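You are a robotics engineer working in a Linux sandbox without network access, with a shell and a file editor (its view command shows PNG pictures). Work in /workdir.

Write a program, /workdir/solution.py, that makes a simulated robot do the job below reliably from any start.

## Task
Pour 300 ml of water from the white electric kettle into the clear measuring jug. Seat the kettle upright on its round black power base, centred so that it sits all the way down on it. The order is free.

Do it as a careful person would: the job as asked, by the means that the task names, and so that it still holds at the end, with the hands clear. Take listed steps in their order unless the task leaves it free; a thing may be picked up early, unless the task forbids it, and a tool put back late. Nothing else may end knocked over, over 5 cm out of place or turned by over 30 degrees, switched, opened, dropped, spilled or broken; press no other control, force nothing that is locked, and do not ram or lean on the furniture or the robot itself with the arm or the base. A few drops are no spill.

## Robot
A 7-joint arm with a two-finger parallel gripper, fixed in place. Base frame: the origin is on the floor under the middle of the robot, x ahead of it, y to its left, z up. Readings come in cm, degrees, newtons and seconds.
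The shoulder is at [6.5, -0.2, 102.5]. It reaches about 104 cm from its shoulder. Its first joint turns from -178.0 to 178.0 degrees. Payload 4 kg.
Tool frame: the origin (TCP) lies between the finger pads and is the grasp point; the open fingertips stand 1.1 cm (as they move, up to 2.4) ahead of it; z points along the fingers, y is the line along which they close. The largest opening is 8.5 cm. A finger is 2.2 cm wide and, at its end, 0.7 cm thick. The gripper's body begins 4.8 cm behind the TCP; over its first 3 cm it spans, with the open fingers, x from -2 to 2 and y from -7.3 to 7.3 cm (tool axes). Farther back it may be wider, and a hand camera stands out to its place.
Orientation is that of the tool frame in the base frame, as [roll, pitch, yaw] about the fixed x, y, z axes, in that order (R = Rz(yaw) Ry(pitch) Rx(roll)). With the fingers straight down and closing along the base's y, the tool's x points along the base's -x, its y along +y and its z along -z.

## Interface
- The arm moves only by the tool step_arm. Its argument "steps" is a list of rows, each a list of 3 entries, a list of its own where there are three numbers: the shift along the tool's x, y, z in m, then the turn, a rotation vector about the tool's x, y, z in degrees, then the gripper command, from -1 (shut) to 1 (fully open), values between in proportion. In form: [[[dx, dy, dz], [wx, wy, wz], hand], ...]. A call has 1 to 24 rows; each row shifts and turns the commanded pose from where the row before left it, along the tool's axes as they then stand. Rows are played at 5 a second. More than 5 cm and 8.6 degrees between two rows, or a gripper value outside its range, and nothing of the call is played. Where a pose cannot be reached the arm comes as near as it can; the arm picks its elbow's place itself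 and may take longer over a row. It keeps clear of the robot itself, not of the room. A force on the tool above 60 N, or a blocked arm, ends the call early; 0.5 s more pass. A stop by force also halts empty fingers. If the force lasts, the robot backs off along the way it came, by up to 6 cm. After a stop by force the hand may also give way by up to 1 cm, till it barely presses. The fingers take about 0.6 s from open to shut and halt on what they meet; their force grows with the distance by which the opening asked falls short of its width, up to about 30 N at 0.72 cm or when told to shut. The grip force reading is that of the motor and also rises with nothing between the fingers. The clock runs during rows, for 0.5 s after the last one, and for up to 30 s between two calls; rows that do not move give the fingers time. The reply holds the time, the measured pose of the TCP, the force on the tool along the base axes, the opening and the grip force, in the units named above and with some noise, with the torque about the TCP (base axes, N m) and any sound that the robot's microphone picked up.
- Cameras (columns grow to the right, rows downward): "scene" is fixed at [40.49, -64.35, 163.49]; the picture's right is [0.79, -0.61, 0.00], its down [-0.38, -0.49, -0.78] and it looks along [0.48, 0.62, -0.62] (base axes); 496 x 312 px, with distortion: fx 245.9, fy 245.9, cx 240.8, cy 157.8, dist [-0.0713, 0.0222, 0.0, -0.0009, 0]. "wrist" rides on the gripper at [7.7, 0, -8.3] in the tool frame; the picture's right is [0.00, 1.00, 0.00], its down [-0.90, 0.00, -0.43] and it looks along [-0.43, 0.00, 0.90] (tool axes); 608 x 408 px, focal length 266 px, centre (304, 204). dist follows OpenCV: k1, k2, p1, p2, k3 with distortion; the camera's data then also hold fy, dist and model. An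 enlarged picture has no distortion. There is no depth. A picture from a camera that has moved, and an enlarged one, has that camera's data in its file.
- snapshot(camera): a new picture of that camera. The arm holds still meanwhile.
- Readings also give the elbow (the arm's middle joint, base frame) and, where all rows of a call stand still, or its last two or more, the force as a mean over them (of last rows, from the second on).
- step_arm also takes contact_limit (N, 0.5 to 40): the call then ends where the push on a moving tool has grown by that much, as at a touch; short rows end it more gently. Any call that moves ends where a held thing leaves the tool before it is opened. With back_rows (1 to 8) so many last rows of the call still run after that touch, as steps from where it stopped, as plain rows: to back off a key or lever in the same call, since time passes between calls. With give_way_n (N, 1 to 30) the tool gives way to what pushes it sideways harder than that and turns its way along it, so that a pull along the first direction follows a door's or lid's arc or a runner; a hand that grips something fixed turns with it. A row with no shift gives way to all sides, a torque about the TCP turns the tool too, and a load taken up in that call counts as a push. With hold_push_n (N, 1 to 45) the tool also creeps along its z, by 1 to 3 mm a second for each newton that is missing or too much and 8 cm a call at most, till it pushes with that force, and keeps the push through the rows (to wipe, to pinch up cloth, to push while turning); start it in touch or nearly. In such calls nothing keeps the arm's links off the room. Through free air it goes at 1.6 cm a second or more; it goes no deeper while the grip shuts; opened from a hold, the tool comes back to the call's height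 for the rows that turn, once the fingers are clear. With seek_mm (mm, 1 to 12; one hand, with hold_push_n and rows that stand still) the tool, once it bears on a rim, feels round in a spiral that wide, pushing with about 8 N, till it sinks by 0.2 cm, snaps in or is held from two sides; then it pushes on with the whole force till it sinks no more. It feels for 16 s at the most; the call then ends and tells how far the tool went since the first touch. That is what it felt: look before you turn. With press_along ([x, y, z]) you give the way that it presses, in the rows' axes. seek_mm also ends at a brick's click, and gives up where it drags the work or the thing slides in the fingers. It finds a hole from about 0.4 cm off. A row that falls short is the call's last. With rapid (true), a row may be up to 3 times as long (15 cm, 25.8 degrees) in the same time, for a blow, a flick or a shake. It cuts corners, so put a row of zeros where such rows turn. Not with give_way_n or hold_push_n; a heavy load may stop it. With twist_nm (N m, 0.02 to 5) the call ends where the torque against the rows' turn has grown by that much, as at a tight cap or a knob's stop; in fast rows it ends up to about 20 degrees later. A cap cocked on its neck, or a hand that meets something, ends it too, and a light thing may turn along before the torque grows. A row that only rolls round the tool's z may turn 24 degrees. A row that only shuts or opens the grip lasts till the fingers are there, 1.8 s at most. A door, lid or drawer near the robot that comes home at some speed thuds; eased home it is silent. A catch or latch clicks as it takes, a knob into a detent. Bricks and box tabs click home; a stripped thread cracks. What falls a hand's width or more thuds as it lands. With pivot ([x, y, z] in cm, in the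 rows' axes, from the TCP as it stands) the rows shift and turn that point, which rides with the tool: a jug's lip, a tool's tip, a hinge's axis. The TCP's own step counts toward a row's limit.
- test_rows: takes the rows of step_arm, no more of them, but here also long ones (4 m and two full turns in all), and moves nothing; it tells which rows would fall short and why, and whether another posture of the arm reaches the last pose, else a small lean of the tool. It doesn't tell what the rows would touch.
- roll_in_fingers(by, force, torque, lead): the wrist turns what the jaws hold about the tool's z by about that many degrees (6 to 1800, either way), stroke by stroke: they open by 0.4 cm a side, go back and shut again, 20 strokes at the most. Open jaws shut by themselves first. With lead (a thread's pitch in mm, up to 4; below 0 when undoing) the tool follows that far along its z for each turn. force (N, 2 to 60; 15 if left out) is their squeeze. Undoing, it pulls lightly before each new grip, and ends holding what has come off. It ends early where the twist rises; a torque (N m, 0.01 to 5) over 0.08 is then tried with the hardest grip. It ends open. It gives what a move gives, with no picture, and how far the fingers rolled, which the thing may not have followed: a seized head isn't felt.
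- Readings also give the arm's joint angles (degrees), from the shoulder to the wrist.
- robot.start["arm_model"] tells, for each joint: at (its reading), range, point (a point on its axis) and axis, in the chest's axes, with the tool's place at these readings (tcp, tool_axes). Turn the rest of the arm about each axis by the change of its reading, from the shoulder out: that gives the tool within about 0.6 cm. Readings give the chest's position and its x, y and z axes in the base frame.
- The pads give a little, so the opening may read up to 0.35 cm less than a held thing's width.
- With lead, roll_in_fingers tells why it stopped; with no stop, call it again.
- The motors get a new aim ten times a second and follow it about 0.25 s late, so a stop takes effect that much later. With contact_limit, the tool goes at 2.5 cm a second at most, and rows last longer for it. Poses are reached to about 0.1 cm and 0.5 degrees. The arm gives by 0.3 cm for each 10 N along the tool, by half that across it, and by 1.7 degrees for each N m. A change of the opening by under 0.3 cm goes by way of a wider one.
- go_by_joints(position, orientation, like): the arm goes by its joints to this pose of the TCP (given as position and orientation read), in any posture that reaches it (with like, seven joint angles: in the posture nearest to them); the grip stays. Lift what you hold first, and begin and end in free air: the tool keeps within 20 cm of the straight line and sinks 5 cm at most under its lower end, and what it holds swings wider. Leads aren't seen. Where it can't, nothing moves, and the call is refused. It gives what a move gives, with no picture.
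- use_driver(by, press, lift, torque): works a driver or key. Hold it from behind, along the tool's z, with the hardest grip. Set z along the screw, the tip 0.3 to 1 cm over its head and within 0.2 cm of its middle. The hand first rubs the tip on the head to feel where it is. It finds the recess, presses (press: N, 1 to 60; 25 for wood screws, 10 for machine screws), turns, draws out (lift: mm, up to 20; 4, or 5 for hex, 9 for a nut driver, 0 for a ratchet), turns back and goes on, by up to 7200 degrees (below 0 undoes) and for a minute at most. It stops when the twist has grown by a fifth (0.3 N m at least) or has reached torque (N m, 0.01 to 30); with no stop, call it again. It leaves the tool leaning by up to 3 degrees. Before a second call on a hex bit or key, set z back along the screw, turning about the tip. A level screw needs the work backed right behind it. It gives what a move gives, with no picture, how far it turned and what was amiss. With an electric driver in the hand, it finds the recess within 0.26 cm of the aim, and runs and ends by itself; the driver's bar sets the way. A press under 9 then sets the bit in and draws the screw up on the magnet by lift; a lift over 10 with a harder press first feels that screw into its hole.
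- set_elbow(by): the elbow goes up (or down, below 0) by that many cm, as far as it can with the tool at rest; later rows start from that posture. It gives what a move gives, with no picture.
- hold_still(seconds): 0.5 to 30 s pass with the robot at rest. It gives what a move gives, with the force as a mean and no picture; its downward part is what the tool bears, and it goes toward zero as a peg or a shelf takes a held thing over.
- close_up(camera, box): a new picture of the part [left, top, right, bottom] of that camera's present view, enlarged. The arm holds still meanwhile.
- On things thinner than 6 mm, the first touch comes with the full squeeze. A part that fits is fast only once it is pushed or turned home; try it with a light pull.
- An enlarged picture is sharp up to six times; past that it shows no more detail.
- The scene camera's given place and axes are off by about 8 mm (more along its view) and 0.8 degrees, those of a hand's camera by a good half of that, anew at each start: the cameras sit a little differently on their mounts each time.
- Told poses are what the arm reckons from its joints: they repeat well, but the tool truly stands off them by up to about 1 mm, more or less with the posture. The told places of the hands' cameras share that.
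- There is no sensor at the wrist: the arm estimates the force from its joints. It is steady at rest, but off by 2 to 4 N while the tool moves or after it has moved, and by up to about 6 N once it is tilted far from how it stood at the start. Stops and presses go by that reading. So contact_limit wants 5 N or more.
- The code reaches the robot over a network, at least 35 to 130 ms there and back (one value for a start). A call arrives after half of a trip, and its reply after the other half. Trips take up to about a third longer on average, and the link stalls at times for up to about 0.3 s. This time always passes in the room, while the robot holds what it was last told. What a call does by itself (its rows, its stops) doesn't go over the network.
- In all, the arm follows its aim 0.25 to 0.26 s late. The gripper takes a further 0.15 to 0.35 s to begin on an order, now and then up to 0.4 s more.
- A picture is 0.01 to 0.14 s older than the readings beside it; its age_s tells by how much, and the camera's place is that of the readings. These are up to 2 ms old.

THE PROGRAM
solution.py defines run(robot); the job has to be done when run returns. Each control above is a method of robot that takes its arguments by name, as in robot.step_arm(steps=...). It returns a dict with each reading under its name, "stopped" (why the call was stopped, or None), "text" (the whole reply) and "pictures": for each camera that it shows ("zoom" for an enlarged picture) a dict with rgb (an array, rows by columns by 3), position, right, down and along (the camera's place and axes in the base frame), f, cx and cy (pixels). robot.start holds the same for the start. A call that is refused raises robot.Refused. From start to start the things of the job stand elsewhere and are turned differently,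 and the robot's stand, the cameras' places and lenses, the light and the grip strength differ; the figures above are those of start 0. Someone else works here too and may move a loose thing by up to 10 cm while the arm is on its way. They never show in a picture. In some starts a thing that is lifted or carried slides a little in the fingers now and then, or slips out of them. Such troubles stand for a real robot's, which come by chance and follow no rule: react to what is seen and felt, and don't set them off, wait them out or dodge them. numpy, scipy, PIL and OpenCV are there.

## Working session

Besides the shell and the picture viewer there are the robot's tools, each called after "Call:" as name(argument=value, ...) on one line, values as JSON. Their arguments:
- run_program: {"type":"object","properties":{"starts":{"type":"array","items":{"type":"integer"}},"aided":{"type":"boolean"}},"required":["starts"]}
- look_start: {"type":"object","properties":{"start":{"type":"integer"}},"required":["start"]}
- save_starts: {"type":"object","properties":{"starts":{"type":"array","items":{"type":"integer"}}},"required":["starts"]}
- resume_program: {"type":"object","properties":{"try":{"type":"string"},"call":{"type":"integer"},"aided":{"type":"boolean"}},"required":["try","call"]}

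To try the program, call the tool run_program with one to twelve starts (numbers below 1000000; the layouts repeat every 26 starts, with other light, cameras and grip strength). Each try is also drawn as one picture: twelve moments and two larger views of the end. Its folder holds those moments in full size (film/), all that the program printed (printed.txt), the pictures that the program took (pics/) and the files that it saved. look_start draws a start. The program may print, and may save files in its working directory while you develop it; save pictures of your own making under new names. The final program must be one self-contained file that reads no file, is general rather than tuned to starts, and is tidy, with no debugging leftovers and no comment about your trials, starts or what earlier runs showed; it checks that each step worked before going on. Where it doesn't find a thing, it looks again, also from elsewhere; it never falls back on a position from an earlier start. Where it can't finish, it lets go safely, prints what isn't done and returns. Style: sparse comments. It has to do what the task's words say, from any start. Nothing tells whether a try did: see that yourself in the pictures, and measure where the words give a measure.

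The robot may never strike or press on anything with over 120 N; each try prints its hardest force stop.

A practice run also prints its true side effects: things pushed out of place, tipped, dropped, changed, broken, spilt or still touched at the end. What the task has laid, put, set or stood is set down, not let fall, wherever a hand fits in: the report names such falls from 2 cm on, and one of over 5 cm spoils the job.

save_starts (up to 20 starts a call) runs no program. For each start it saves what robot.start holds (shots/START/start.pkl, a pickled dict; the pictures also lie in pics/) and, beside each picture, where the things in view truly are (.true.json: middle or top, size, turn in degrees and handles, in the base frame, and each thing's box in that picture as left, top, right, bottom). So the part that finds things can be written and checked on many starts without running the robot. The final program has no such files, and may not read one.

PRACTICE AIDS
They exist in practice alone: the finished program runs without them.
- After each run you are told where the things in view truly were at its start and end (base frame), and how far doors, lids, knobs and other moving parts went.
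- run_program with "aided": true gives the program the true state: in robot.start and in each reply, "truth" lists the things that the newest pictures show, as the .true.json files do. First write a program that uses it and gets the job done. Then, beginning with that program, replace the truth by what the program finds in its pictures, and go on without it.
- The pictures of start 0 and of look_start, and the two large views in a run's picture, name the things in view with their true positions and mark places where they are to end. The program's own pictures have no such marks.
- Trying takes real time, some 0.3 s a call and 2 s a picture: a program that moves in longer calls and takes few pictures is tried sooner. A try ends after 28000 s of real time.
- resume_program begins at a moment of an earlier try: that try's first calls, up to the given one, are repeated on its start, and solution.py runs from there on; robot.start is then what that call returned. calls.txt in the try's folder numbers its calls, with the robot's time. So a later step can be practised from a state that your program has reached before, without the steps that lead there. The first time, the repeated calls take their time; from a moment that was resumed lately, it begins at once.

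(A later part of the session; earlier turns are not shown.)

Call:
run_program(starts=[0,1,2,3,6,7,8,10,11,12,20,23], aided=true)

```text
start 0: the program ran to its end; ended at 238 s after 150 calls; force stops 0; side effects: measuring jug tipped; spilled 270 ml or g; spilled 21 ml, which were soaked up; measuring jug was pushed out of place; measuring jug is still touched; something was spilt; picture: runs/035_start0/film.png
truly, at the start (base frame, cm): electric kettle middle [36.1, 23.8, 97.8], turned 27.0 degrees; measuring jug middle [41.1, -1.8, 95.2], turned 111.0 degrees; kettle base top [84.4, 7.7, 89.7], turned -79.0 degrees; kettle lid middle [33.6, 22.6, 107.9], turned to -0.0 degrees (shut 0.0, open 82.0); kettle switch middle [42.6, 16.2, 90.2], turned to -0.0 degrees (shut 0.0, open 14.0)
truly, at the end (base frame, cm): electric kettle middle [82.9, 5.4, 99.4], turned -122.0 degrees; measuring jug middle [57.1, 3.7, 122.1], turned 174.0 degrees; kettle lid middle [84.5, 7.7, 109.5], turned to -0.0 degrees (shut 0.0, open 82.0); kitchen scale middle [71.5, -12.5, 88.9], turned -90.0 degrees; lid middle [89.0, -19.0, 104.7], turned -90.0 degrees; teapot lid middle [74.4, -32.5, 100.9], turned 0.0 degrees; dish cloth middle [45.9, -26.2, 89.2], its own corners [[43.8, -22.6, 88.1], [40.0, -28.3, 88.1], [53.1, -33.5, 88.1], [55.4, -14.8, 88.1]], 29% lying open; teapot middle [74.0, -32.5, 93.9], turned 0.0 degrees
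truly, parts that move: kettle lid turns from 0 (shut) to 82 (open) degrees: -0 at the start, -0 to -0 on the way, -0 at the end; kettle switch turns from 0 (shut) to 14 (open) degrees: -0 at the start, -0 to -0 on the way, 0 at the end; top drawer slides from 0 (shut) to 475 (open) mm: 0 at the start, 0 to 0 on the way, 0 at the end; second drawer slides from 0 (shut) to 475 (open) mm: 0 at the start, 0 to 0 on the way, 0 at the end; lunch box lid turns from 0 (shut) to 105 (open) degrees: -0 at the start, -0 to -0 on the way, -0 at the end
Done: the jug holds about 298 ml and the kettle is seated on its base.

start 1: the program ran to its end; ended at 204 s after 138 calls; force stops 0; side effects: none; picture: runs/035_start1/film.png
truly, at the start (base frame, cm): electric kettle middle [30.7, 28.4, 97.8], turned 118.0 degrees; measuring jug middle [30.9, 1.5, 95.2], turned 166.0 degrees; kettle base top [68.8, 21.4, 89.7], turned -84.0 degrees; kettle lid middle [32.0, 25.9, 107.9], turned to -0.0 degrees (shut 0.0, open 82.0); kettle switch middle [38.0, 35.1, 90.2], turned to -0.0 degrees (shut 0.0, open 14.0); teaspoon middle [51.0, 39.5, 88.7], turned -82.0 degrees; tumbler middle [64.2, 40.5, 95.0], turned -90.0 degrees
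truly, at the end (base frame, cm): electric kettle middle [67.5, 18.7, 99.4], turned -108.0 degrees; measuring jug middle [30.6, 3.2, 95.2], turned 158.0 degrees; kettle lid middle [68.4, 21.3, 109.5], turned to -0.0 degrees (shut 0.0, open 82.0); lid middle [84.0, -9.0, 104.7], turned -90.0 degrees; kitchen scale tare button middle [57.9, -8.0, 89.9], slid to -0.0 (shut 0.0, open 0.2); kitchen scale middle [66.5, -2.5, 88.9], turned -90.0 degrees; teapot lid middle [69.4, -22.5, 100.9], turned 0.0 degrees; kettle switch middle [57.6, 19.4, 91.8], turned to 0.0 degrees (shut 0.0, open 14.0); teapot middle [69.0, -22.5, 93.9], turned 0.0 degrees; lunch box lid middle [97.1, 10.0, 115.0], turned to -0.0 degrees (shut 0.0, open 105.0); glass storage jar middle [84.0, -9.0, 96.2], turned -90.0 degrees; kettle base middle [68.8, 21.3, 89.1], turned -84.0 degrees; kettle base plug middle [91.9, 3.0, 97.5], turned -90.0 degrees; dish cloth middle [40.9, -16.3, 89.4], its own corners [[38.8, -12.6, 88.1], [35.0, -18.3, 88.1], [48.1, -23.5, 88.1], [50.4, -4.9, 88.1]], 30% lying open; lunch box middle [97.4, 10.0, 110.4], turned -93.0 degrees; cereal bowl middle [97.4, -12.0, 111.7], turned -90.0 degrees
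truly, parts that move: kettle lid turns from 0 (shut) to 82 (open) degrees: -0 at the start, -0 to -0 on the way, -0 at the end; kettle switch turns from 0 (shut) to 14 (open) degrees: -0 at the start, -0 to -0 on the way, 0 at the end; top drawer slides from 0 (shut) to 475 (open) mm: 0 at the start, 0 to 0 on the way, 0 at the end; second drawer slides from 0 (shut) to 475 (open) mm: 0 at the start, 0 to 0 on the way, 0 at the end; kitchen scale tare button slides from 0 (shut) to 2 (open) mm: -0 at the start, -0 to -0 on the way, -0 at the end; lunch box lid turns from 0 (shut) to 105 (open) degrees: -0 at the start, -0 to -0 on the way, -0 at the end
Done: the jug holds about 293 ml and the kettle is seated on its base.

start 2: the program ran to its end; ended at 187 s after 131 calls; force stops 0; side effects: measuring jug was pushed out of place; measuring jug is still touched; picture: runs/035_start2/film.png
truly, at the start (base frame, cm): electric kettle middle [34.3, 33.0, 97.8], turned 15.0 degrees; measuring jug middle [32.9, 3.4, 95.2], turned 11.0 degrees; kettle base top [81.8, 17.2, 89.7], turned -92.0 degrees; kettle lid middle [31.6, 32.3, 107.9], turned to -0.0 degrees (shut 0.0, open 82.0); kettle switch middle [39.2, 24.3, 90.2], turned to -0.0 degrees (shut 0.0, open 14.0); dish cloth middle [40.9, -16.3, 89.4], its own corners [[38.8, -12.6, 88.1], [35.0, -18.3, 88.1], [48.1, -23.5, 88.1], [50.4, -4.9, 88.1]], 30% lying open; kitchen scale tare button middle [57.9, -8.0, 89.9], slid to -0.0 (shut 0.0, open 0.2)
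truly, at the end (base frame, cm): electric kettle middle [80.5, 14.4, 99.4], turned -108.0 degrees; measuring jug middle [56.2, 10.0, 115.9], turned 6.0 degrees; kettle lid middle [81.4, 17.1, 109.5], turned to -0.0 degrees (shut 0.0, open 82.0); kitchen scale tare button middle [57.9, -8.0, 89.9], slid to -0.0 (shut 0.0, open 0.2); kettle switch middle [70.6, 15.1, 91.8], turned to 0.0 degrees (shut 0.0, open 14.0); kitchen scale middle [66.5, -2.5, 88.9], turned -90.0 degrees; lid middle [84.0, -9.0, 104.7], turned -90.0 degrees; teapot lid middle [69.4, -22.5, 100.9], turned 0.0 degrees; dish cloth middle [40.9, -16.3, 89.4], its own corners [[38.8, -12.6, 88.1], [35.0, -18.3, 88.1], [48.1, -23.5, 88.1], [50.4, -4.9, 88.1]], 30% lying open; teapot middle [69.0, -22.5, 93.9], turned 0.0 degrees; lunch box lid middle [97.1, 10.0, 115.0], turned to -0.0 degrees (shut 0.0, open 105.0); glass storage jar middle [84.0, -9.0, 96.2], turned -90.0 degrees; kettle base plug middle [91.9, 3.0, 97.5], turned -90.0 degrees; lunch box middle [97.4, 10.0, 110.4], turned -93.0 degrees; kettle base middle [81.8, 17.2, 89.1], turned -92.0 degrees
truly, parts that move: kettle lid turns from 0 (shut) to 82 (open) degrees: -0 at the start, -0 to -0 on the way, -0 at the end; kettle switch turns from 0 (shut) to 14 (open) degrees: -0 at the start, -0 to -0 on the way, 0 at the end; kitchen scale tare button slides from 0 (shut) to 2 (open) mm: -0 at the start, -0 to -0 on the way, -0 at the end; top drawer slides from 0 (shut) to 475 (open) mm: 0 at the start, 0 to 0 on the way, 0 at the end; second drawer slides from 0 (shut) to 475 (open) mm: 0 at the start, 0 to 0 on the way, 0 at the end; lunch box lid turns from 0 (shut) to 105 (open) degrees: -0 at the start, -0 to -0 on the way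, -0 at the end
Done: the jug holds about 303 ml and the kettle is seated on its base.

start 3: the program ran to its end; ended at 232 s after 152 calls; force stops 0; side effects: measuring jug tipped; spilled 300 ml or g; spilled 23 ml, which were soaked up; measuring jug was pushed out of place; measuring jug is still touched; something was spilt; picture: runs/035_start3/film.png
truly, at the start (base frame, cm): electric kettle middle [44.1, 40.2, 97.8], turned -162.0 degrees; measuring jug middle [39.2, 15.9, 95.2], turned -24.0 degrees; kettle base top [84.0, 25.0, 89.7], turned -90.0 degrees; kettle lid middle [46.8, 41.0, 107.9], turned to -0.0 degrees (shut 0.0, open 82.0); kettle switch middle [38.8, 48.6, 90.2], turned to -0.0 degrees (shut 0.0, open 14.0)
truly, at the end (base frame, cm): electric kettle middle [85.1, 22.2, 99.4], turned -67.0 degrees; measuring jug middle [49.7, 31.7, 122.3], turned 28.0 degrees; kettle lid middle [84.1, 24.8, 109.5], turned to -0.0 degrees (shut 0.0, open 82.0); teaspoon middle [62.7, 44.5, 88.7], turned -83.0 degrees; tumbler middle [74.2, 45.5, 95.0], turned -90.0 degrees
truly, parts that move: kettle lid turns from 0 (shut) to 82 (open) degrees: -0 at the start, -0 to -0 on the way, -0 at the end; kettle switch turns from 0 (shut) to 14 (open) degrees: -0 at the start, -0 to -0 on the way, 0 at the end; top drawer slides from 0 (shut) to 475 (open) mm: 0 at the start, 0 to 0 on the way, 0 at the end; second drawer slides from 0 (shut) to 475 (open) mm: 0 at the start, 0 to 0 on the way, 0 at the end; lunch box lid turns from 0 (shut) to 105 (open) degrees: -0 at the start, -0 to -0 on the way, -0 at the end
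Done: the jug holds about 316 ml and the kettle is seated on its base.

start 6: the program ran to its end; ended at 218 s after 148 calls; force stops 0; side effects: measuring jug tipped; spilled 295 ml or g; measuring jug was pushed out of place; measuring jug is still touched; something was spilt; picture: runs/035_start6/film.png
truly, at the start (base frame, cm): electric kettle middle [45.3, -3.2, 97.8], turned -142.0 degrees; measuring jug middle [24.2, -19.7, 95.2], turned 1.0 degrees; kettle base top [69.2, -47.9, 89.7], turned -127.0 degrees; dish cloth middle [13.9, -44.0, 89.4], its own corners [[15.0, -39.9, 88.1], [8.3, -41.2, 88.1], [13.8, -54.2, 88.1], [28.7, -42.6, 88.1]], 30% lying open; kitchen scale tare button middle [31.8, -50.1, 89.9], slid to -0.0 (shut 0.0, open 0.2); teapot lid middle [29.6, -68.5, 100.9], turned -45.0 degrees
truly, at the end (base frame, cm): electric kettle middle [66.7, -49.2, 99.4], turned -153.0 degrees; measuring jug middle [34.1, -46.0, 122.7], turned -46.0 degrees; kettle lid middle [69.2, -48.0, 109.5], turned to -0.0 degrees (shut 0.0, open 82.0); kitchen scale tare button middle [31.8, -50.1, 89.9], slid to -0.0 (shut 0.0, open 0.2); lid middle [49.5, -69.3, 104.7], turned -135.0 degrees; kitchen scale middle [41.7, -52.3, 88.9], turned -135.0 degrees; kettle switch middle [60.2, -41.7, 91.8], turned to 0.0 degrees (shut 0.0, open 14.0); teapot lid middle [29.6, -68.5, 100.9], turned -45.0 degrees; lunch box lid middle [72.2, -65.1, 115.0], turned to -0.0 degrees (shut 0.0, open 105.0); teapot middle [29.4, -68.2, 93.9], turned -45.0 degrees; dish cloth middle [13.9, -44.0, 89.4], its own corners [[15.0, -39.9, 88.1], [8.3, -41.2, 88.1], [13.8, -54.2, 88.1], [28.7, -42.6, 88.1]], 30% lying open; glass storage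 jar middle [49.5, -69.3, 96.2], turned -135.0 degrees; lunch box middle [72.4, -65.3, 110.4], turned -138.0 degrees
truly, parts that move: kitchen scale tare button slides from 0 (shut) to 2 (open) mm: -0 at the start, -0 to -0 on the way, -0 at the end; kettle lid turns from 0 (shut) to 82 (open) degrees: -0 at the start, -0 to -0 on the way, -0 at the end; kettle switch turns from 0 (shut) to 14 (open) degrees: -0 at the start, -0 to -0 on the way, 0 at the end; top drawer slides from 0 (shut) to 475 (open) mm: 0 at the start, 0 to 0 on the way, 0 at the end; second drawer slides from 0 (shut) to 475 (open) mm: 0 at the start, 0 to 0 on the way, 0 at the end; lunch box lid turns from 0 (shut) to 105 (open) degrees: -0 at the start, -0 to -0 on the way, -0 at the end
Done: the jug holds about 297 ml and the kettle is seated on its base.

start 7: the program ran to its end; ended at 238 s after 152 calls; force stops 0; side effects: none; picture: runs/035_start7/film.png
truly, at the start (base frame, cm): electric kettle middle [33.0, 35.0, 97.8], turned 116.0 degrees; measuring jug middle [37.3, 3.6, 95.2], turned 93.0 degrees; kettle base top [80.1, 21.0, 89.7], turned -83.0 degrees; kettle lid middle [34.2, 32.5, 107.9], turned to -0.0 degrees (shut 0.0, open 82.0); dish cloth middle [40.9, -16.3, 89.4], its own corners [[38.8, -12.6, 88.1], [35.0, -18.3, 88.1], [48.1, -23.5, 88.1], [50.4, -4.8, 88.1]], 30% lying open; kitchen scale tare button middle [57.9, -8.0, 89.9], slid to -0.0 (shut 0.0, open 0.2)
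truly, at the end (base frame, cm): electric kettle middle [79.0, 17.9, 99.4], turned -107.0 degrees; measuring jug middle [37.9, 3.5, 95.2], turned 92.0 degrees; kettle lid middle [79.9, 20.6, 109.5], turned to -0.0 degrees (shut 0.0, open 82.0); lid middle [84.0, -9.0, 104.7], turned -90.0 degrees; kitchen scale middle [66.5, -2.5, 88.9], turned -90.0 degrees; kettle switch middle [69.1, 18.5, 91.8], turned to 0.0 degrees (shut 0.0, open 14.0); teapot lid middle [69.4, -22.5, 100.9], turned 0.0 degrees; lunch box lid middle [97.1, 10.0, 115.0], turned to -0.0 degrees (shut 0.0, open 105.0); teapot middle [69.0, -22.5, 93.9], turned 0.0 degrees; glass storage jar middle [84.0, -9.0, 96.2], turned -90.0 degrees; lunch box middle [97.4, 10.0, 110.4], turned -93.0 degrees; dish cloth middle [40.9, -16.3, 89.4], its own corners [[38.8, -12.6, 88.1], [35.0, -18.3, 88.1], [48.1, -23.5, 88.1], [50.4, -4.8, 88.1]], 30% lying open; cereal bowl middle [97.4, -12.0, 111.7], turned -90.0 degrees
truly, parts that move: kettle lid turns from 0 (shut) to 82 (open) degrees: -0 at the start, -0 to -0 on the way, -0 at the end; kitchen scale tare button slides from 0 (shut) to 2 (open) mm: -0 at the start, -0 to -0 on the way, -0 at the end; kettle switch turns from 0 (shut) to 14 (open) degrees: -0 at the start, -0 to -0 on the way, 0 at the end; top drawer slides from 0 (shut) to 475 (open) mm: 0 at the start, 0 to 0 on the way, 0 at the end; second drawer slides from 0 (shut) to 475 (open) mm: 0 at the start, 0 to 0 on the way, 0 at the end; lunch box lid turns from 0 (shut) to 105 (open) degrees: -0 at the start, -0 to -0 on the way, -0 at the end
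Done: the jug holds about 305 ml and the kettle is seated on its base.

start 8: the program ran to its end; ended at 218 s after 151 calls; force stops 0; side effects: measuring jug was pushed out of place; measuring jug is still touched; picture: runs/035_start8/film.png
truly, at the start (base frame, cm): electric kettle middle [35.7, 31.6, 97.8], turned 115.0 degrees; measuring jug middle [44.6, 6.2, 95.2], turned -155.0 degrees; kettle base top [78.8, 17.7, 89.7], turned -84.0 degrees; kettle lid middle [36.8, 29.1, 107.9], turned to -0.0 degrees (shut 0.0, open 82.0); dish cloth middle [45.9, -16.3, 89.4], its own corners [[43.8, -12.6, 88.1], [40.0, -18.3, 88.1], [53.1, -23.5, 88.1], [55.4, -4.8, 88.1]], 30% lying open
truly, at the end (base frame, cm): electric kettle middle [77.0, 15.3, 99.4], turned -122.0 degrees; measuring jug middle [53.8, 11.6, 115.4], turned -169.0 degrees; kettle lid middle [78.5, 17.7, 109.5], turned to -0.0 degrees (shut 0.0, open 82.0); kettle switch middle [67.5, 18.4, 91.8], turned to 0.0 degrees (shut 0.0, open 14.0); kitchen scale tare button middle [62.9, -8.0, 89.9], slid to -0.0 (shut 0.0, open 0.2); kitchen scale middle [71.5, -2.5, 88.9], turned -90.0 degrees; lid middle [89.0, -9.0, 104.7], turned -90.0 degrees; kettle base middle [78.8, 17.7, 89.1], turned -84.0 degrees; teapot lid middle [74.4, -22.5, 100.9], turned 0.0 degrees; dish cloth middle [45.9, -16.3, 89.4], its own corners [[43.8, -12.6, 88.1], [40.0, -18.3, 88.1], [53.1, -23.5, 88.1], [55.4, -4.8, 88.1]], 30% lying open; teaspoon middle [56.0, 39.5, 88.7], turned -82.0 degrees
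truly, parts that move: kettle lid turns from 0 (shut) to 82 (open) degrees: -0 at the start, -0 to -0 on the way, -0 at the end; kettle switch turns from 0 (shut) to 14 (open) degrees: -0 at the start, -0 to -0 on the way, 0 at the end; top drawer slides from 0 (shut) to 475 (open) mm: 0 at the start, 0 to 0 on the way, 0 at the end; kitchen scale tare button slides from 0 (shut) to 2 (open) mm: -0 at the start, -0 to -0 on the way, -0 at the end; second drawer slides from 0 (shut) to 475 (open) mm: 0 at the start, 0 to 0 on the way, 0 at the end; lunch box lid turns from 0 (shut) to 105 (open) degrees: -0 at the start, -0 to -0 on the way, -0 at the end
Done: the jug holds about 292 ml and the kettle is seated on its base.

start 10: the program ran to its end; ended at 267 s after 191 calls; force stops 0; side effects: measuring jug tipped; spilled 305 ml or g; measuring jug was pushed out of place; measuring jug is still touched; something was spilt; picture: runs/035_start10/film.png
truly, at the start (base frame, cm): electric kettle middle [35.8, 35.6, 97.8], turned 175.0 degrees; measuring jug middle [40.0, 15.3, 95.2], turned 178.0 degrees; kettle base top [77.8, 29.6, 89.7], turned 178.0 degrees; dish cloth middle [40.9, -6.3, 89.4], its own corners [[38.8, -2.6, 88.1], [35.0, -8.3, 88.1], [48.1, -13.5, 88.1], [50.4, 5.1, 88.1]], 30% lying open; kettle lid middle [38.6, 35.3, 107.9], turned to -0.0 degrees (shut 0.0, open 82.0); kitchen scale tare button middle [57.9, 2.0, 89.9], slid to -0.0 (shut 0.0, open 0.2); teapot lid middle [69.4, -12.5, 100.9], turned 0.0 degrees
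truly, at the end (base frame, cm): electric kettle middle [77.3, 28.4, 99.4], turned -113.0 degrees; measuring jug middle [49.3, 27.1, 122.6], turned -151.0 degrees; kettle lid middle [78.4, 31.0, 109.5], turned to -0.0 degrees (shut 0.0, open 82.0); kettle switch middle [67.4, 29.9, 91.8], turned to 0.0 degrees (shut 0.0, open 14.0); kitchen scale tare button middle [57.9, 2.0, 89.9], slid to -0.0 (shut 0.0, open 0.2); kitchen scale middle [66.5, 7.5, 88.9], turned -90.0 degrees; lid middle [84.0, 1.0, 104.7], turned -90.0 degrees; tumbler middle [64.2, 50.5, 95.0], turned -90.0 degrees; kettle base middle [78.4, 30.8, 89.1], turned 178.0 degrees; lunch box lid middle [97.1, 20.0, 115.0], turned to -0.0 degrees (shut 0.0, open 105.0); teaspoon middle [51.7, 50.1, 88.7], turned -75.0 degrees
truly, parts that move: kettle lid turns from 0 (shut) to 82 (open) degrees: -0 at the start, -0 to -0 on the way, -0 at the end; kitchen scale tare button slides from 0 (shut) to 2 (open) mm: -0 at the start, -0 to -0 on the way, -0 at the end; kettle switch turns from 0 (shut) to 14 (open) degrees: -0 at the start, -0 to -0 on the way, 0 at the end; top drawer slides from 0 (shut) to 475 (open) mm: 0 at the start, 0 to 0 on the way, 0 at the end; second drawer slides from 0 (shut) to 475 (open) mm: 0 at the start, 0 to 0 on the way, 0 at the end; lunch box lid turns from 0 (shut) to 105 (open) degrees: -0 at the start, -0 to -0 on the way, -0 at the end
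Done: the jug holds about 298 ml and the kettle is seated on its base.

start 11: the program ran to its end; ended at 207 s after 137 calls; force stops 0; side effects: measuring jug was pushed out of place; measuring jug is still touched; picture: runs/035_start11/film.png
truly, at the start (base frame, cm): electric kettle middle [33.1, 45.5, 97.8], turned 134.0 degrees; measuring jug middle [35.3, 14.7, 95.2], turned 17.0 degrees; kettle base top [74.0, 30.0, 89.7], turned -90.0 degrees; kettle lid middle [35.0, 43.5, 107.9], turned to -0.0 degrees (shut 0.0, open 82.0); kettle switch middle [38.4, 54.0, 90.2], turned to -0.0 degrees (shut 0.0, open 14.0)
truly, at the end (base frame, cm): electric kettle middle [72.4, 26.9, 99.4], turned -112.0 degrees; measuring jug middle [53.3, 20.1, 115.8], turned 27.0 degrees; kettle lid middle [73.5, 29.5, 109.5], turned to -0.0 degrees (shut 0.0, open 82.0); kettle switch middle [62.6, 28.3, 91.8], turned to 0.0 degrees (shut 0.0, open 14.0); kitchen scale tare button middle [57.9, 2.0, 89.9], slid to -0.0 (shut 0.0, open 0.2); kitchen scale middle [66.5, 7.5, 88.9], turned -90.0 degrees; teaspoon middle [51.0, 49.5, 88.7], turned -82.0 degrees; kettle base middle [74.0, 30.0, 89.1], turned -90.0 degrees; tumbler middle [64.2, 50.5, 95.0], turned -90.0 degrees; lid middle [84.0, 1.0, 104.7], turned -90.0 degrees
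truly, parts that move: kettle lid turns from 0 (shut) to 82 (open) degrees: -0 at the start, -0 to -0 on the way, -0 at the end; kettle switch turns from 0 (shut) to 14 (open) degrees: -0 at the start, -0 to -0 on the way, 0 at the end; top drawer slides from 0 (shut) to 475 (open) mm: 0 at the start, 0 to 0 on the way, 0 at the end; lunch box lid turns from 0 (shut) to 105 (open) degrees: -0 at the start, -0 to -0 on the way, -0 at the end; kitchen scale tare button slides from 0 (shut) to 2 (open) mm: -0 at the start, -0 to -0 on the way, -0 at the end
Done: the jug holds about 295 ml and the kettle is seated on its base.

start 12: the program ran to its end; ended at 230 s after 158 calls; force stops 0; side effects: measuring jug tipped; spilled 290 ml or g; measuring jug was pushed out of place; measuring jug is still touched; something was spilt; picture: runs/035_start12/film.png
truly, at the start (base frame, cm): electric kettle middle [41.2, 44.7, 97.8], turned 12.0 degrees; measuring jug middle [45.4, 1.5, 95.2], turned 72.0 degrees; kettle base top [90.2, 13.2, 91.0], turned -83.0 degrees; kettle lid middle [38.4, 44.1, 107.9], turned to -0.0 degrees (shut 0.0, open 82.0); kettle switch middle [45.6, 35.8, 90.2], turned to -0.0 degrees (shut 0.0, open 14.0)
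truly, at the end (base frame, cm): electric kettle middle [86.9, 10.5, 100.2], turned -118.0 degrees; measuring jug middle [59.4, -7.8, 122.3], turned 0.0 degrees; kettle lid middle [86.7, 13.0, 110.3], turned to -0.0 degrees (shut 0.0, open 82.0); kitchen scale tare button middle [67.6, -8.4, 89.9], slid to -0.0 (shut 0.0, open 0.2); dish cloth middle [50.9, -16.3, 89.4], its own corners [[48.8, -12.6, 88.1], [45.0, -18.3, 88.1], [58.1, -23.5, 88.1], [60.4, -4.9, 88.1]], 30% lying open; kitchen scale middle [76.1, -2.7, 88.9], turned -89.0 degrees; teapot lid middle [79.4, -22.5, 100.9], turned 0.0 degrees; kettle switch middle [78.5, 12.9, 91.2], turned to 0.0 degrees (shut 0.0, open 14.0); lid middle [94.0, -9.0, 104.7], turned -90.0 degrees; teapot middle [79.0, -22.5, 93.9], turned 0.0 degrees
truly, parts that move: kettle lid turns from 0 (shut) to 82 (open) degrees: -0 at the start, -0 to -0 on the way, -0 at the end; kettle switch turns from 0 (shut) to 14 (open) degrees: -0 at the start, -0 to -0 on the way, 0 at the end; lunch box lid turns from 0 (shut) to 105 (open) degrees: -0 at the start, -0 to -0 on the way, -0 at the end; kitchen scale tare button slides from 0 (shut) to 2 (open) mm: -0 at the start, -0 to -0 on the way, -0 at the end; top drawer slides from 0 (shut) to 475 (open) mm: 0 at the start, 0 to 0 on the way, 0 at the end
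Done: the jug holds about 298 ml and the kettle is seated on its base.

start 20: the program ran to its end; ended at 223 s after 156 calls; force stops 0; side effects: measuring jug was pushed out of place; measuring jug is still touched; picture: runs/035_start20/film.png
truly, at the start (base frame, cm): electric kettle middle [37.0, 25.9, 97.8], turned 175.0 degrees; measuring jug middle [40.2, -3.9, 95.2], turned -174.0 degrees; kettle base top [87.1, 8.5, 90.6], turned 125.0 degrees; dish cloth middle [45.9, -16.3, 89.4], its own corners [[43.8, -12.6, 88.1], [40.0, -18.3, 88.1], [53.1, -23.5, 88.1], [55.4, -4.9, 88.1]], 30% lying open; kettle lid middle [39.8, 25.6, 107.9], turned to -0.0 degrees (shut 0.0, open 82.0); kitchen scale tare button middle [61.6, -9.0, 89.9], slid to -0.0 (shut 0.0, open 0.2)
truly, at the end (base frame, cm): electric kettle middle [86.1, 6.9, 100.8], turned -128.0 degrees; measuring jug middle [55.1, -2.1, 115.8], turned 177.0 degrees; kitchen scale tare button middle [61.6, -9.1, 89.9], slid to -0.0 (shut 0.0, open 0.2); teapot lid middle [74.4, -22.5, 100.9], turned 0.0 degrees; dish cloth middle [45.9, -16.3, 89.4], its own corners [[43.8, -12.6, 88.1], [40.0, -18.3, 88.1], [53.1, -23.5, 88.1], [55.4, -4.9, 88.1]], 30% lying open; kitchen scale middle [70.2, -3.4, 88.9], turned -89.0 degrees; lid middle [89.0, -9.0, 104.7], turned -90.0 degrees; kettle lid middle [88.4, 9.9, 110.6], turned to -0.0 degrees (shut 0.0, open 82.0); teapot middle [74.0, -22.5, 93.9], turned 0.0 degrees; kettle switch middle [76.6, 10.5, 93.4], turned to 0.0 degrees (shut 0.0, open 14.0); glass storage jar middle [89.0, -9.0, 96.2], turned -90.0 degrees
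truly, parts that move: kettle lid turns from 0 (shut) to 82 (open) degrees: -0 at the start, -0 to -0 on the way, -0 at the end; kitchen scale tare button slides from 0 (shut) to 2 (open) mm: -0 at the start, -0 to -0 on the way, -0 at the end; kettle switch turns from 0 (shut) to 14 (open) degrees: -0 at the start, -0 to -0 on the way, 0 at the end; lunch box lid turns from 0 (shut) to 105 (open) degrees: -0 at the start, -0 to -0 on the way, -0 at the end; dial turns from 0 (shut) to 355 (open) degrees: 0 at the start, 0 to 0 on the way, 0 at the end; top drawer slides from 0 (shut) to 475 (open) mm: 0 at the start, 0 to 0 on the way, 0 at the end
Done: the jug holds about 293 ml and the kettle is seated on its base.

start 23: the program ran to its end; ended at 234 s after 149 calls; force stops 0; side effects: measuring jug tipped; spilled 297 ml or g; measuring jug was pushed out of place; measuring jug is still touched; something was spilt; picture: runs/035_start23/film.png
truly, at the start (base frame, cm): electric kettle middle [58.7, -7.4, 97.8], turned -95.0 degrees; measuring jug middle [36.9, -36.2, 95.2], turned 27.0 degrees; kettle base top [76.2, -50.3, 89.7], turned -129.0 degrees; kettle lid middle [59.0, -4.6, 107.9], turned to -0.0 degrees (shut 0.0, open 82.0); kettle switch middle [48.9, -8.9, 90.2], turned to -0.0 degrees (shut 0.0, open 14.0); dish cloth middle [28.0, -51.0, 89.4], its own corners [[29.1, -46.9, 88.1], [22.4, -48.3, 88.1], [28.0, -61.2, 88.1], [42.8, -49.7, 88.1]], 30% lying open
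truly, at the end (base frame, cm): electric kettle middle [73.4, -51.4, 99.4], turned -157.0 degrees; measuring jug middle [33.4, -46.6, 122.2], turned -51.0 degrees; dish cloth middle [28.0, -51.0, 89.4], its own corners [[29.1, -46.9, 88.1], [22.4, -48.3, 88.1], [28.0, -61.2, 88.1], [42.8, -49.7, 88.1]], 30% lying open; kitchen scale tare button middle [45.9, -57.2, 89.9], slid to -0.0 (shut 0.0, open 0.2); kettle lid middle [76.0, -50.3, 109.5], turned to -0.0 degrees (shut 0.0, open 82.0); teapot lid middle [43.8, -75.6, 100.9], turned -45.0 degrees; kitchen scale middle [55.9, -59.4, 88.9], turned -135.0 degrees; kettle switch middle [67.5, -43.4, 91.8], turned to 0.0 degrees (shut 0.0, open 14.0)
truly, parts that move: kettle lid turns from 0 (shut) to 82 (open) degrees: -0 at the start, -0 to -0 on the way, -0 at the end; kettle switch turns from 0 (shut) to 14 (open) degrees: -0 at the start, -0 to -0 on the way, 0 at the end; top drawer slides from 0 (shut) to 475 (open) mm: 0 at the start, 0 to 0 on the way, 0 at the end; kitchen scale tare button slides from 0 (shut) to 2 (open) mm: -0 at the start, -0 to -0 on the way, -0 at the end; lunch box lid turns from 0 (shut) to 105 (open) degrees: -0 at the start, -0 to -0 on the way, -0 at the end
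Done: the jug holds about 302 ml and the kettle is seated on its base.
```

```bash
cd /workdir/dev; ls; wc -l p*.py; cat mk.sh fin.sh; python3 sm.py 035 | head -150
```

```text
dbg.py
e1.py
e10.py
e11.py
e12.py
e13.py
e14.py
e15.py
e16.py
e2.py
e3.py
e4.py
e5.py
e6.py
e7.py
e8.py
e9.py
ed.py
fin.sh
gauge.pkl
lab.py
lay.pkl
lib0.py
marks.npy
mk.sh
mont.py
mounts.pkl
old2_job.py
old2_plan.py
old_arm.py
old_job.py
old_kin.py
p0_head.py
p1_kin.py
p2_arm.py
p3_view.py
p4_fit.py
p5_things.py
p6_tall.py
p7_plan.py
p8_job.py
posts.pkl
posts2.pkl
show.py
sm.py
t1.py
t10.py
t11.py
t12.py
t13.py
t14.py
t15.py
t16.py
t17.py
t18.py
t19.py
t2.py
t20.py
t21.py
t22.py
t23.py
t24.py
t25.py
t26.py
t27.py
t28.py
t29.py
t3.py
t30.py
t31.py
t32.py
t33.py
t34.py
t35.py
t36.py
t37.py
t38.py
t39.py
t4.py
t40.py
t41.py
t42.py
t43.py
t44.py
t45.py
t46.py
t47.py
t48.py
t49.py
t5.py
t50.py
t6.py
t7.py
t8.py
t9.py
vis0.py
   92 p0_head.py
   46 p1_kin.py
  103 p2_arm.py
   66 p3_view.py
   78 p4_fit.py
   91 p5_things.py
   34 p6_tall.py
  146 p7_plan.py
  369 p8_job.py
 1025 total
#!/bin/sh
cd /workdir/dev; cat p0_head.py p1_kin.py p2_arm.py p3_view.py p4_fit.py p5_things.py p6_tall.py p7_plan.py p8_job.py "$@" > ../solution.py; python3 -m py_compile ../solution.py
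#!/bin/sh
cd /workdir/dev; cat p0_head.py p1_kin.py p2_arm.py p3_view.py p4_fit.py p5_things.py p6_tall.py p7_plan.py p8_job.py | grep -v '^ *note(' > ../solution.py; python3 -m py_compile ../solution.py
0(L0); plan 8.23 8.00 -140.00; 65.0:-(0.42@1.74) 75.0:74~ 80.0:184~ 83.2:271~ 84.0:298~; #30 held 0.78 0.92 | r 3 2 -3 s 0.3 -0.2 0.7; #31 held 0.75 1.01 | r 3 2 -3 s 0.4 -0.3 0.8; seated 0.83 0.31 0.46 -0.03 0.81 | r 1 0 0 s -0.0 0.0 0.1; 84.0:298~; #38 STOP step_arm None [ 56. -4. 122.] [ -4. 32. 4. 30. -2. 118. -10.] [-1. -0. -3.] ['out of reach, approached as far as the arm can: row 17 (row 17: joint 6 at its end (1 is at the shoulder); short by 0.5 cm and 2.0 degrees)']; #39 dump [True, False, True] 121; 
1(L1); plan 7.13 8.00 -115.00; 75.0:145~ 80.0:271 80.8:293~; seated 0.85 -0.20 0.30 0.09 1.18 | r 1 0 0 s -0.0 0.2 0.2; 80.8:301; #37 STOP step_arm stopped in row 8: the held thing left the tool; th [ 34. 7. 114.] [ 1. -4. -12. 93. -1. 90. -26.] [ 2. 1. -0.] []; #38 dump [True, False, True] 0; 
2(L2); 75.0:52 80.0:157 84.4:266 85.5:303~; seated 0.86 0.08 0.28 0.09 0.83 | r 1 1 0 s -0.3 0.2 0.2; 85.5:304~; #35 STOP step_arm None [ 55. 5. 123.] [ 6. 30. -0. 32. -0. 118. 2.] [-3. 1. -5.] ['out of reach, approached as far as the arm can: row 20 (row 20: joint 6 at its end (1 is at the shoulder); short by 1.5 cm and 0.0 degrees)']; #35 STOP step_arm None [ 55. 5. 123.] [ 17. 30. 20. 32. -3. 117. 6.] [ 1. 1. -5.] ['out of reach, approached as far as the arm can: row 3 (row 3: joint 6 at its end (1 is at the shoulder); short by 0.3 cm and 4.0 degrees)']; #36 dump [True, False, False] 12; 
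3(L3); 65.0:-(0.43@6.45) 75.0:66~ 80.0:191~ 82.9:289 83.0:283~ 83.3:316; seated 0.93 -0.16 0.12 0.15 0.62 | r 1 0 0 s 0.1 0.1 0.3; 83.3:316; #39 STOP step_arm None [ 50. 23. 122.] [ 27. 32. -3. 30. 1. 118. -10.] [ 2. 1. -6.] ['out of reach, approached as far as the arm can: row 16 (row 16: joint 6 at its end (1 is at the shoulder); short by 1.3 cm and 4.0 degrees)']; #40 dump [True, False, True] 121; 
6(L6); #13 jug 1.29 1.01 0.95; 75.0:67 80.0:183 83.2:266 84.3:297; seated 0.79 0.07 -0.03 -0.00 0.60 | r 1 0 1 s -0.1 0.2 0.1; 84.3:296; #38 STOP step_arm None [ 37. -38. 122.] [-44. 30. 18. 34. -10. 117. 13.] [-2. 1. -3.] ['out of reach, approached as far as the arm can: row 18 (row 18: joint 6 at its end (1 is at the shoulder); short by 1.5 cm and 3.0 degrees)']; #39 dump [True, False, True] 120; 
7(L7); plan 9.00 0.00 140.00; 75.0:58 80.0:174 83.7:265 84.8:305; seated 0.88 0.09 -0.01 -0.09 0.81 | r 1 0 0 s -0.1 0.1 0.0; 84.8:299; #38 STOP step_arm stopped in row 7: the held thing left the tool; th [ 43. 2. 112.] [15. 8. 14. 85. -2. 87. 92.] [0. 1. 1.] []; #39 dump [True, False, True] 0; 
8(L8); plan 8.30 0.00 135.00; 75.0:101 80.0:224 81.4:267 82.4:292; #29 held 0.75 0.46 | r -1 -1 -2 s 0.4 0.3 0.1; seated 0.87 -0.07 0.32 0.01 0.72 | r 1 0 0 s 0.2 0.2 0.1; 82.4:291; #38 STOP step_arm None [ 56. 8. 122.] [ 8. 32. -1. 30. 1. 118. 4.] [-1. -0. -4.] ['out of reach, approached as far as the arm can: row 13 (row 13: joint 6 at its end (1 is at the shoulder); short by 1.0 cm and 1.0 degrees)']; #38 STOP step_arm None [ 56. 8. 123.] [ 24. 33. 28. 30. -4. 117. 9.] [-1. -1. -3.] ['out of reach, approached as far as the arm can: row 4 (row 4: joint 6 at its end (1 is at the shoulder); short by 0.2 cm and 4.0 degrees)']; #39 dump [True, False, False] 15; 
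10(L10); plan 7.20 8.00 70.00; #16 joints [ 82. 20. 0. 73. -130. -101. -13.] [ 80. 20. -3. 73. -129. -102. -13.]; #17 see 0.79 0.71 | r 0 0 0 s -0.3 0.3 0.0; 75.0:57 80.0:147~ 84.8:271~ 85.7:298~; #28 base 0.85 0.87; #29 held 0.87 1.11 | r 0 0 1 s -0.1 -0.3 0.5; #30 held 0.76 1.34 | r -1 -1 0 s 0.1 -0.3 0.3; #31 held 0.67 2.18 | r 5 -2 -5 s 1.3 -0.3 1.7; #31 down 2.10 -2.62 7.50; seated 0.86 1.27 1.71 0.36 1.30 | r 1 0 0 s -0.3 0.3 0.4; #40 base 0.89 1.61; #44 down 0.90 -9.64 3.80; seated 0.80 0.13 0.39 0.21 1.08 | r 1 0 1 s -0.3 0.2 0.3; 85.7:305; #51 STOP step_arm None [ 51. 21. 122.] [ 24. 31. -3. 31. 2. 117. -7.] [-1. 0. -4.] ['out of reach, approached as far as the arm can: row 14 (row 14: joint 6 at its end (1 is at the shoulder); short by 1.5 cm and 2.0 degrees)']; #52 dump [True, False, True] 121; 
11(L11); #2 REFUSED go_by_joints it found no way there; nothing moved [ 55. -19. -0. 73. -0. 100. 0.] [ -68. 23. -157. 73. 23. 104. -23.]; #3 joints [ 35. -19. -0. 73. 0. 100. 0.] [ 33. -19. -0. 73. -1. 100. 1.]; 75.0:116~ 80.0:243 82.1:295~; #27 base 0.87 1.07; #30 down 0.90 -8.88 5.70; seated 0.89 -0.27 0.10 -0.15 0.66 | r 1 0 0 s 0.5 0.1 -0.0; 82.1:286; #37 STOP step_arm None [ 49. 23. 123.] [ 28. 30. -0. 32. 0. 118. -2.] [-1. -1. -7.] ['out of reach, approached as far as the arm can: row 17 (row 17: joint 6 at its end (1 is at the shoulder); short by 1.3 cm and 1.0 degrees)']; #37 STOP step_arm None [ 50. 23. 123.] [ 16. 32. -22. 30. 5. 118. -6.] [ 0. -1. -7.] ['out of reach, approached as far as the arm can: row 3 (row 3: joint 6 at its end (1 is at the shoulder); short by 0.3 cm and 4.0 degrees)']; #38 dump [True, False, False] 12; 
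12(L12); #13 survey 0.95 0.87 10.28; #19 inspect 3 0.96 90.09 13.19 91.19 10.01 178.76; 65.0:-(0.39@3.69) 75.0:98 80.0:221 81.5:271 82.3:298; seated 0.91 -0.04 -0.01 -0.38 9.33 | r 1 0 1 s 0.1 0.1 0.1; 82.3:297; #44 STOP step_arm None [ 57. -0. 122.] [ -0. 32. 0. 30. 0. 118. 15.] [-1. -0. -5.] ['out of reach, approached as far as the arm can: row 19 (row 19: joint 6 at its end (1 is at the shoulder); short by 0.9 cm and 4.0 degrees)']; #45 dump [True, False, True] 121; 
20(L20); #13 survey 0.98 0.67 1.38; #19 inspect 3 0.84 87.08 8.44 90.69 6.50 46.02; 75.0:60 80.0:171 83.8:265 84.9:293~; #36 held 0.66 1.89 | r 4 2 -6 s 0.1 1.9 0.7; seated 0.88 0.64 0.09 0.19 5.13 | r 1 0 0 s 0.0 0.2 0.1; 84.9:303; #44 STOP step_arm None [ 55. -6. 123.] [ -5. 31. 5. 30. -3. 118. 4.] [ 0. -2. -5.] ['out of reach, approached as far as the arm can: row 15 (row 15: joint 6 at its end (1 is at the shoulder); short by 0.9 cm and 1.0 degrees)']; #44 STOP step_arm None [ 56. -6. 123.] [ 10. 32. 30. 30. -4. 117. 9.] [-1. 0. -6.] ['out of reach, approached as far as the arm can: row 4 (row 4: joint 6 at its end (1 is at the shoulder); short by 0.3 cm and 4.0 degrees)']; #45 dump [True, False, False] 16; 
23(L23); 65.0:-(0.42@1.58) 75.0:50 80.0:159~ 84.3:274 85.0:302; #30 held 0.95 1.13 | r 1 1 0 s -0.1 0.2 0.3; #31 held 0.93 1.12 | r 1 1 0 s -0.0 0.2 0.3; seated 0.86 0.02 0.03 0.11 0.89 | r 1 0 0 s 0.0 0.2 0.2; 85.0:304~; #38 STOP step_arm None [ 38. -41. 120.] [-52. 35. 1. 27. -0. 117. 25.] [-2. 1. -6.] ['out of reach, approached as far as the arm can: row 18 (row 18: joint 6 at its end (1 is at the shoulder); short by 0.8 cm and 5.0 degrees)']; #39 dump [True, False, True] 121; 
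```

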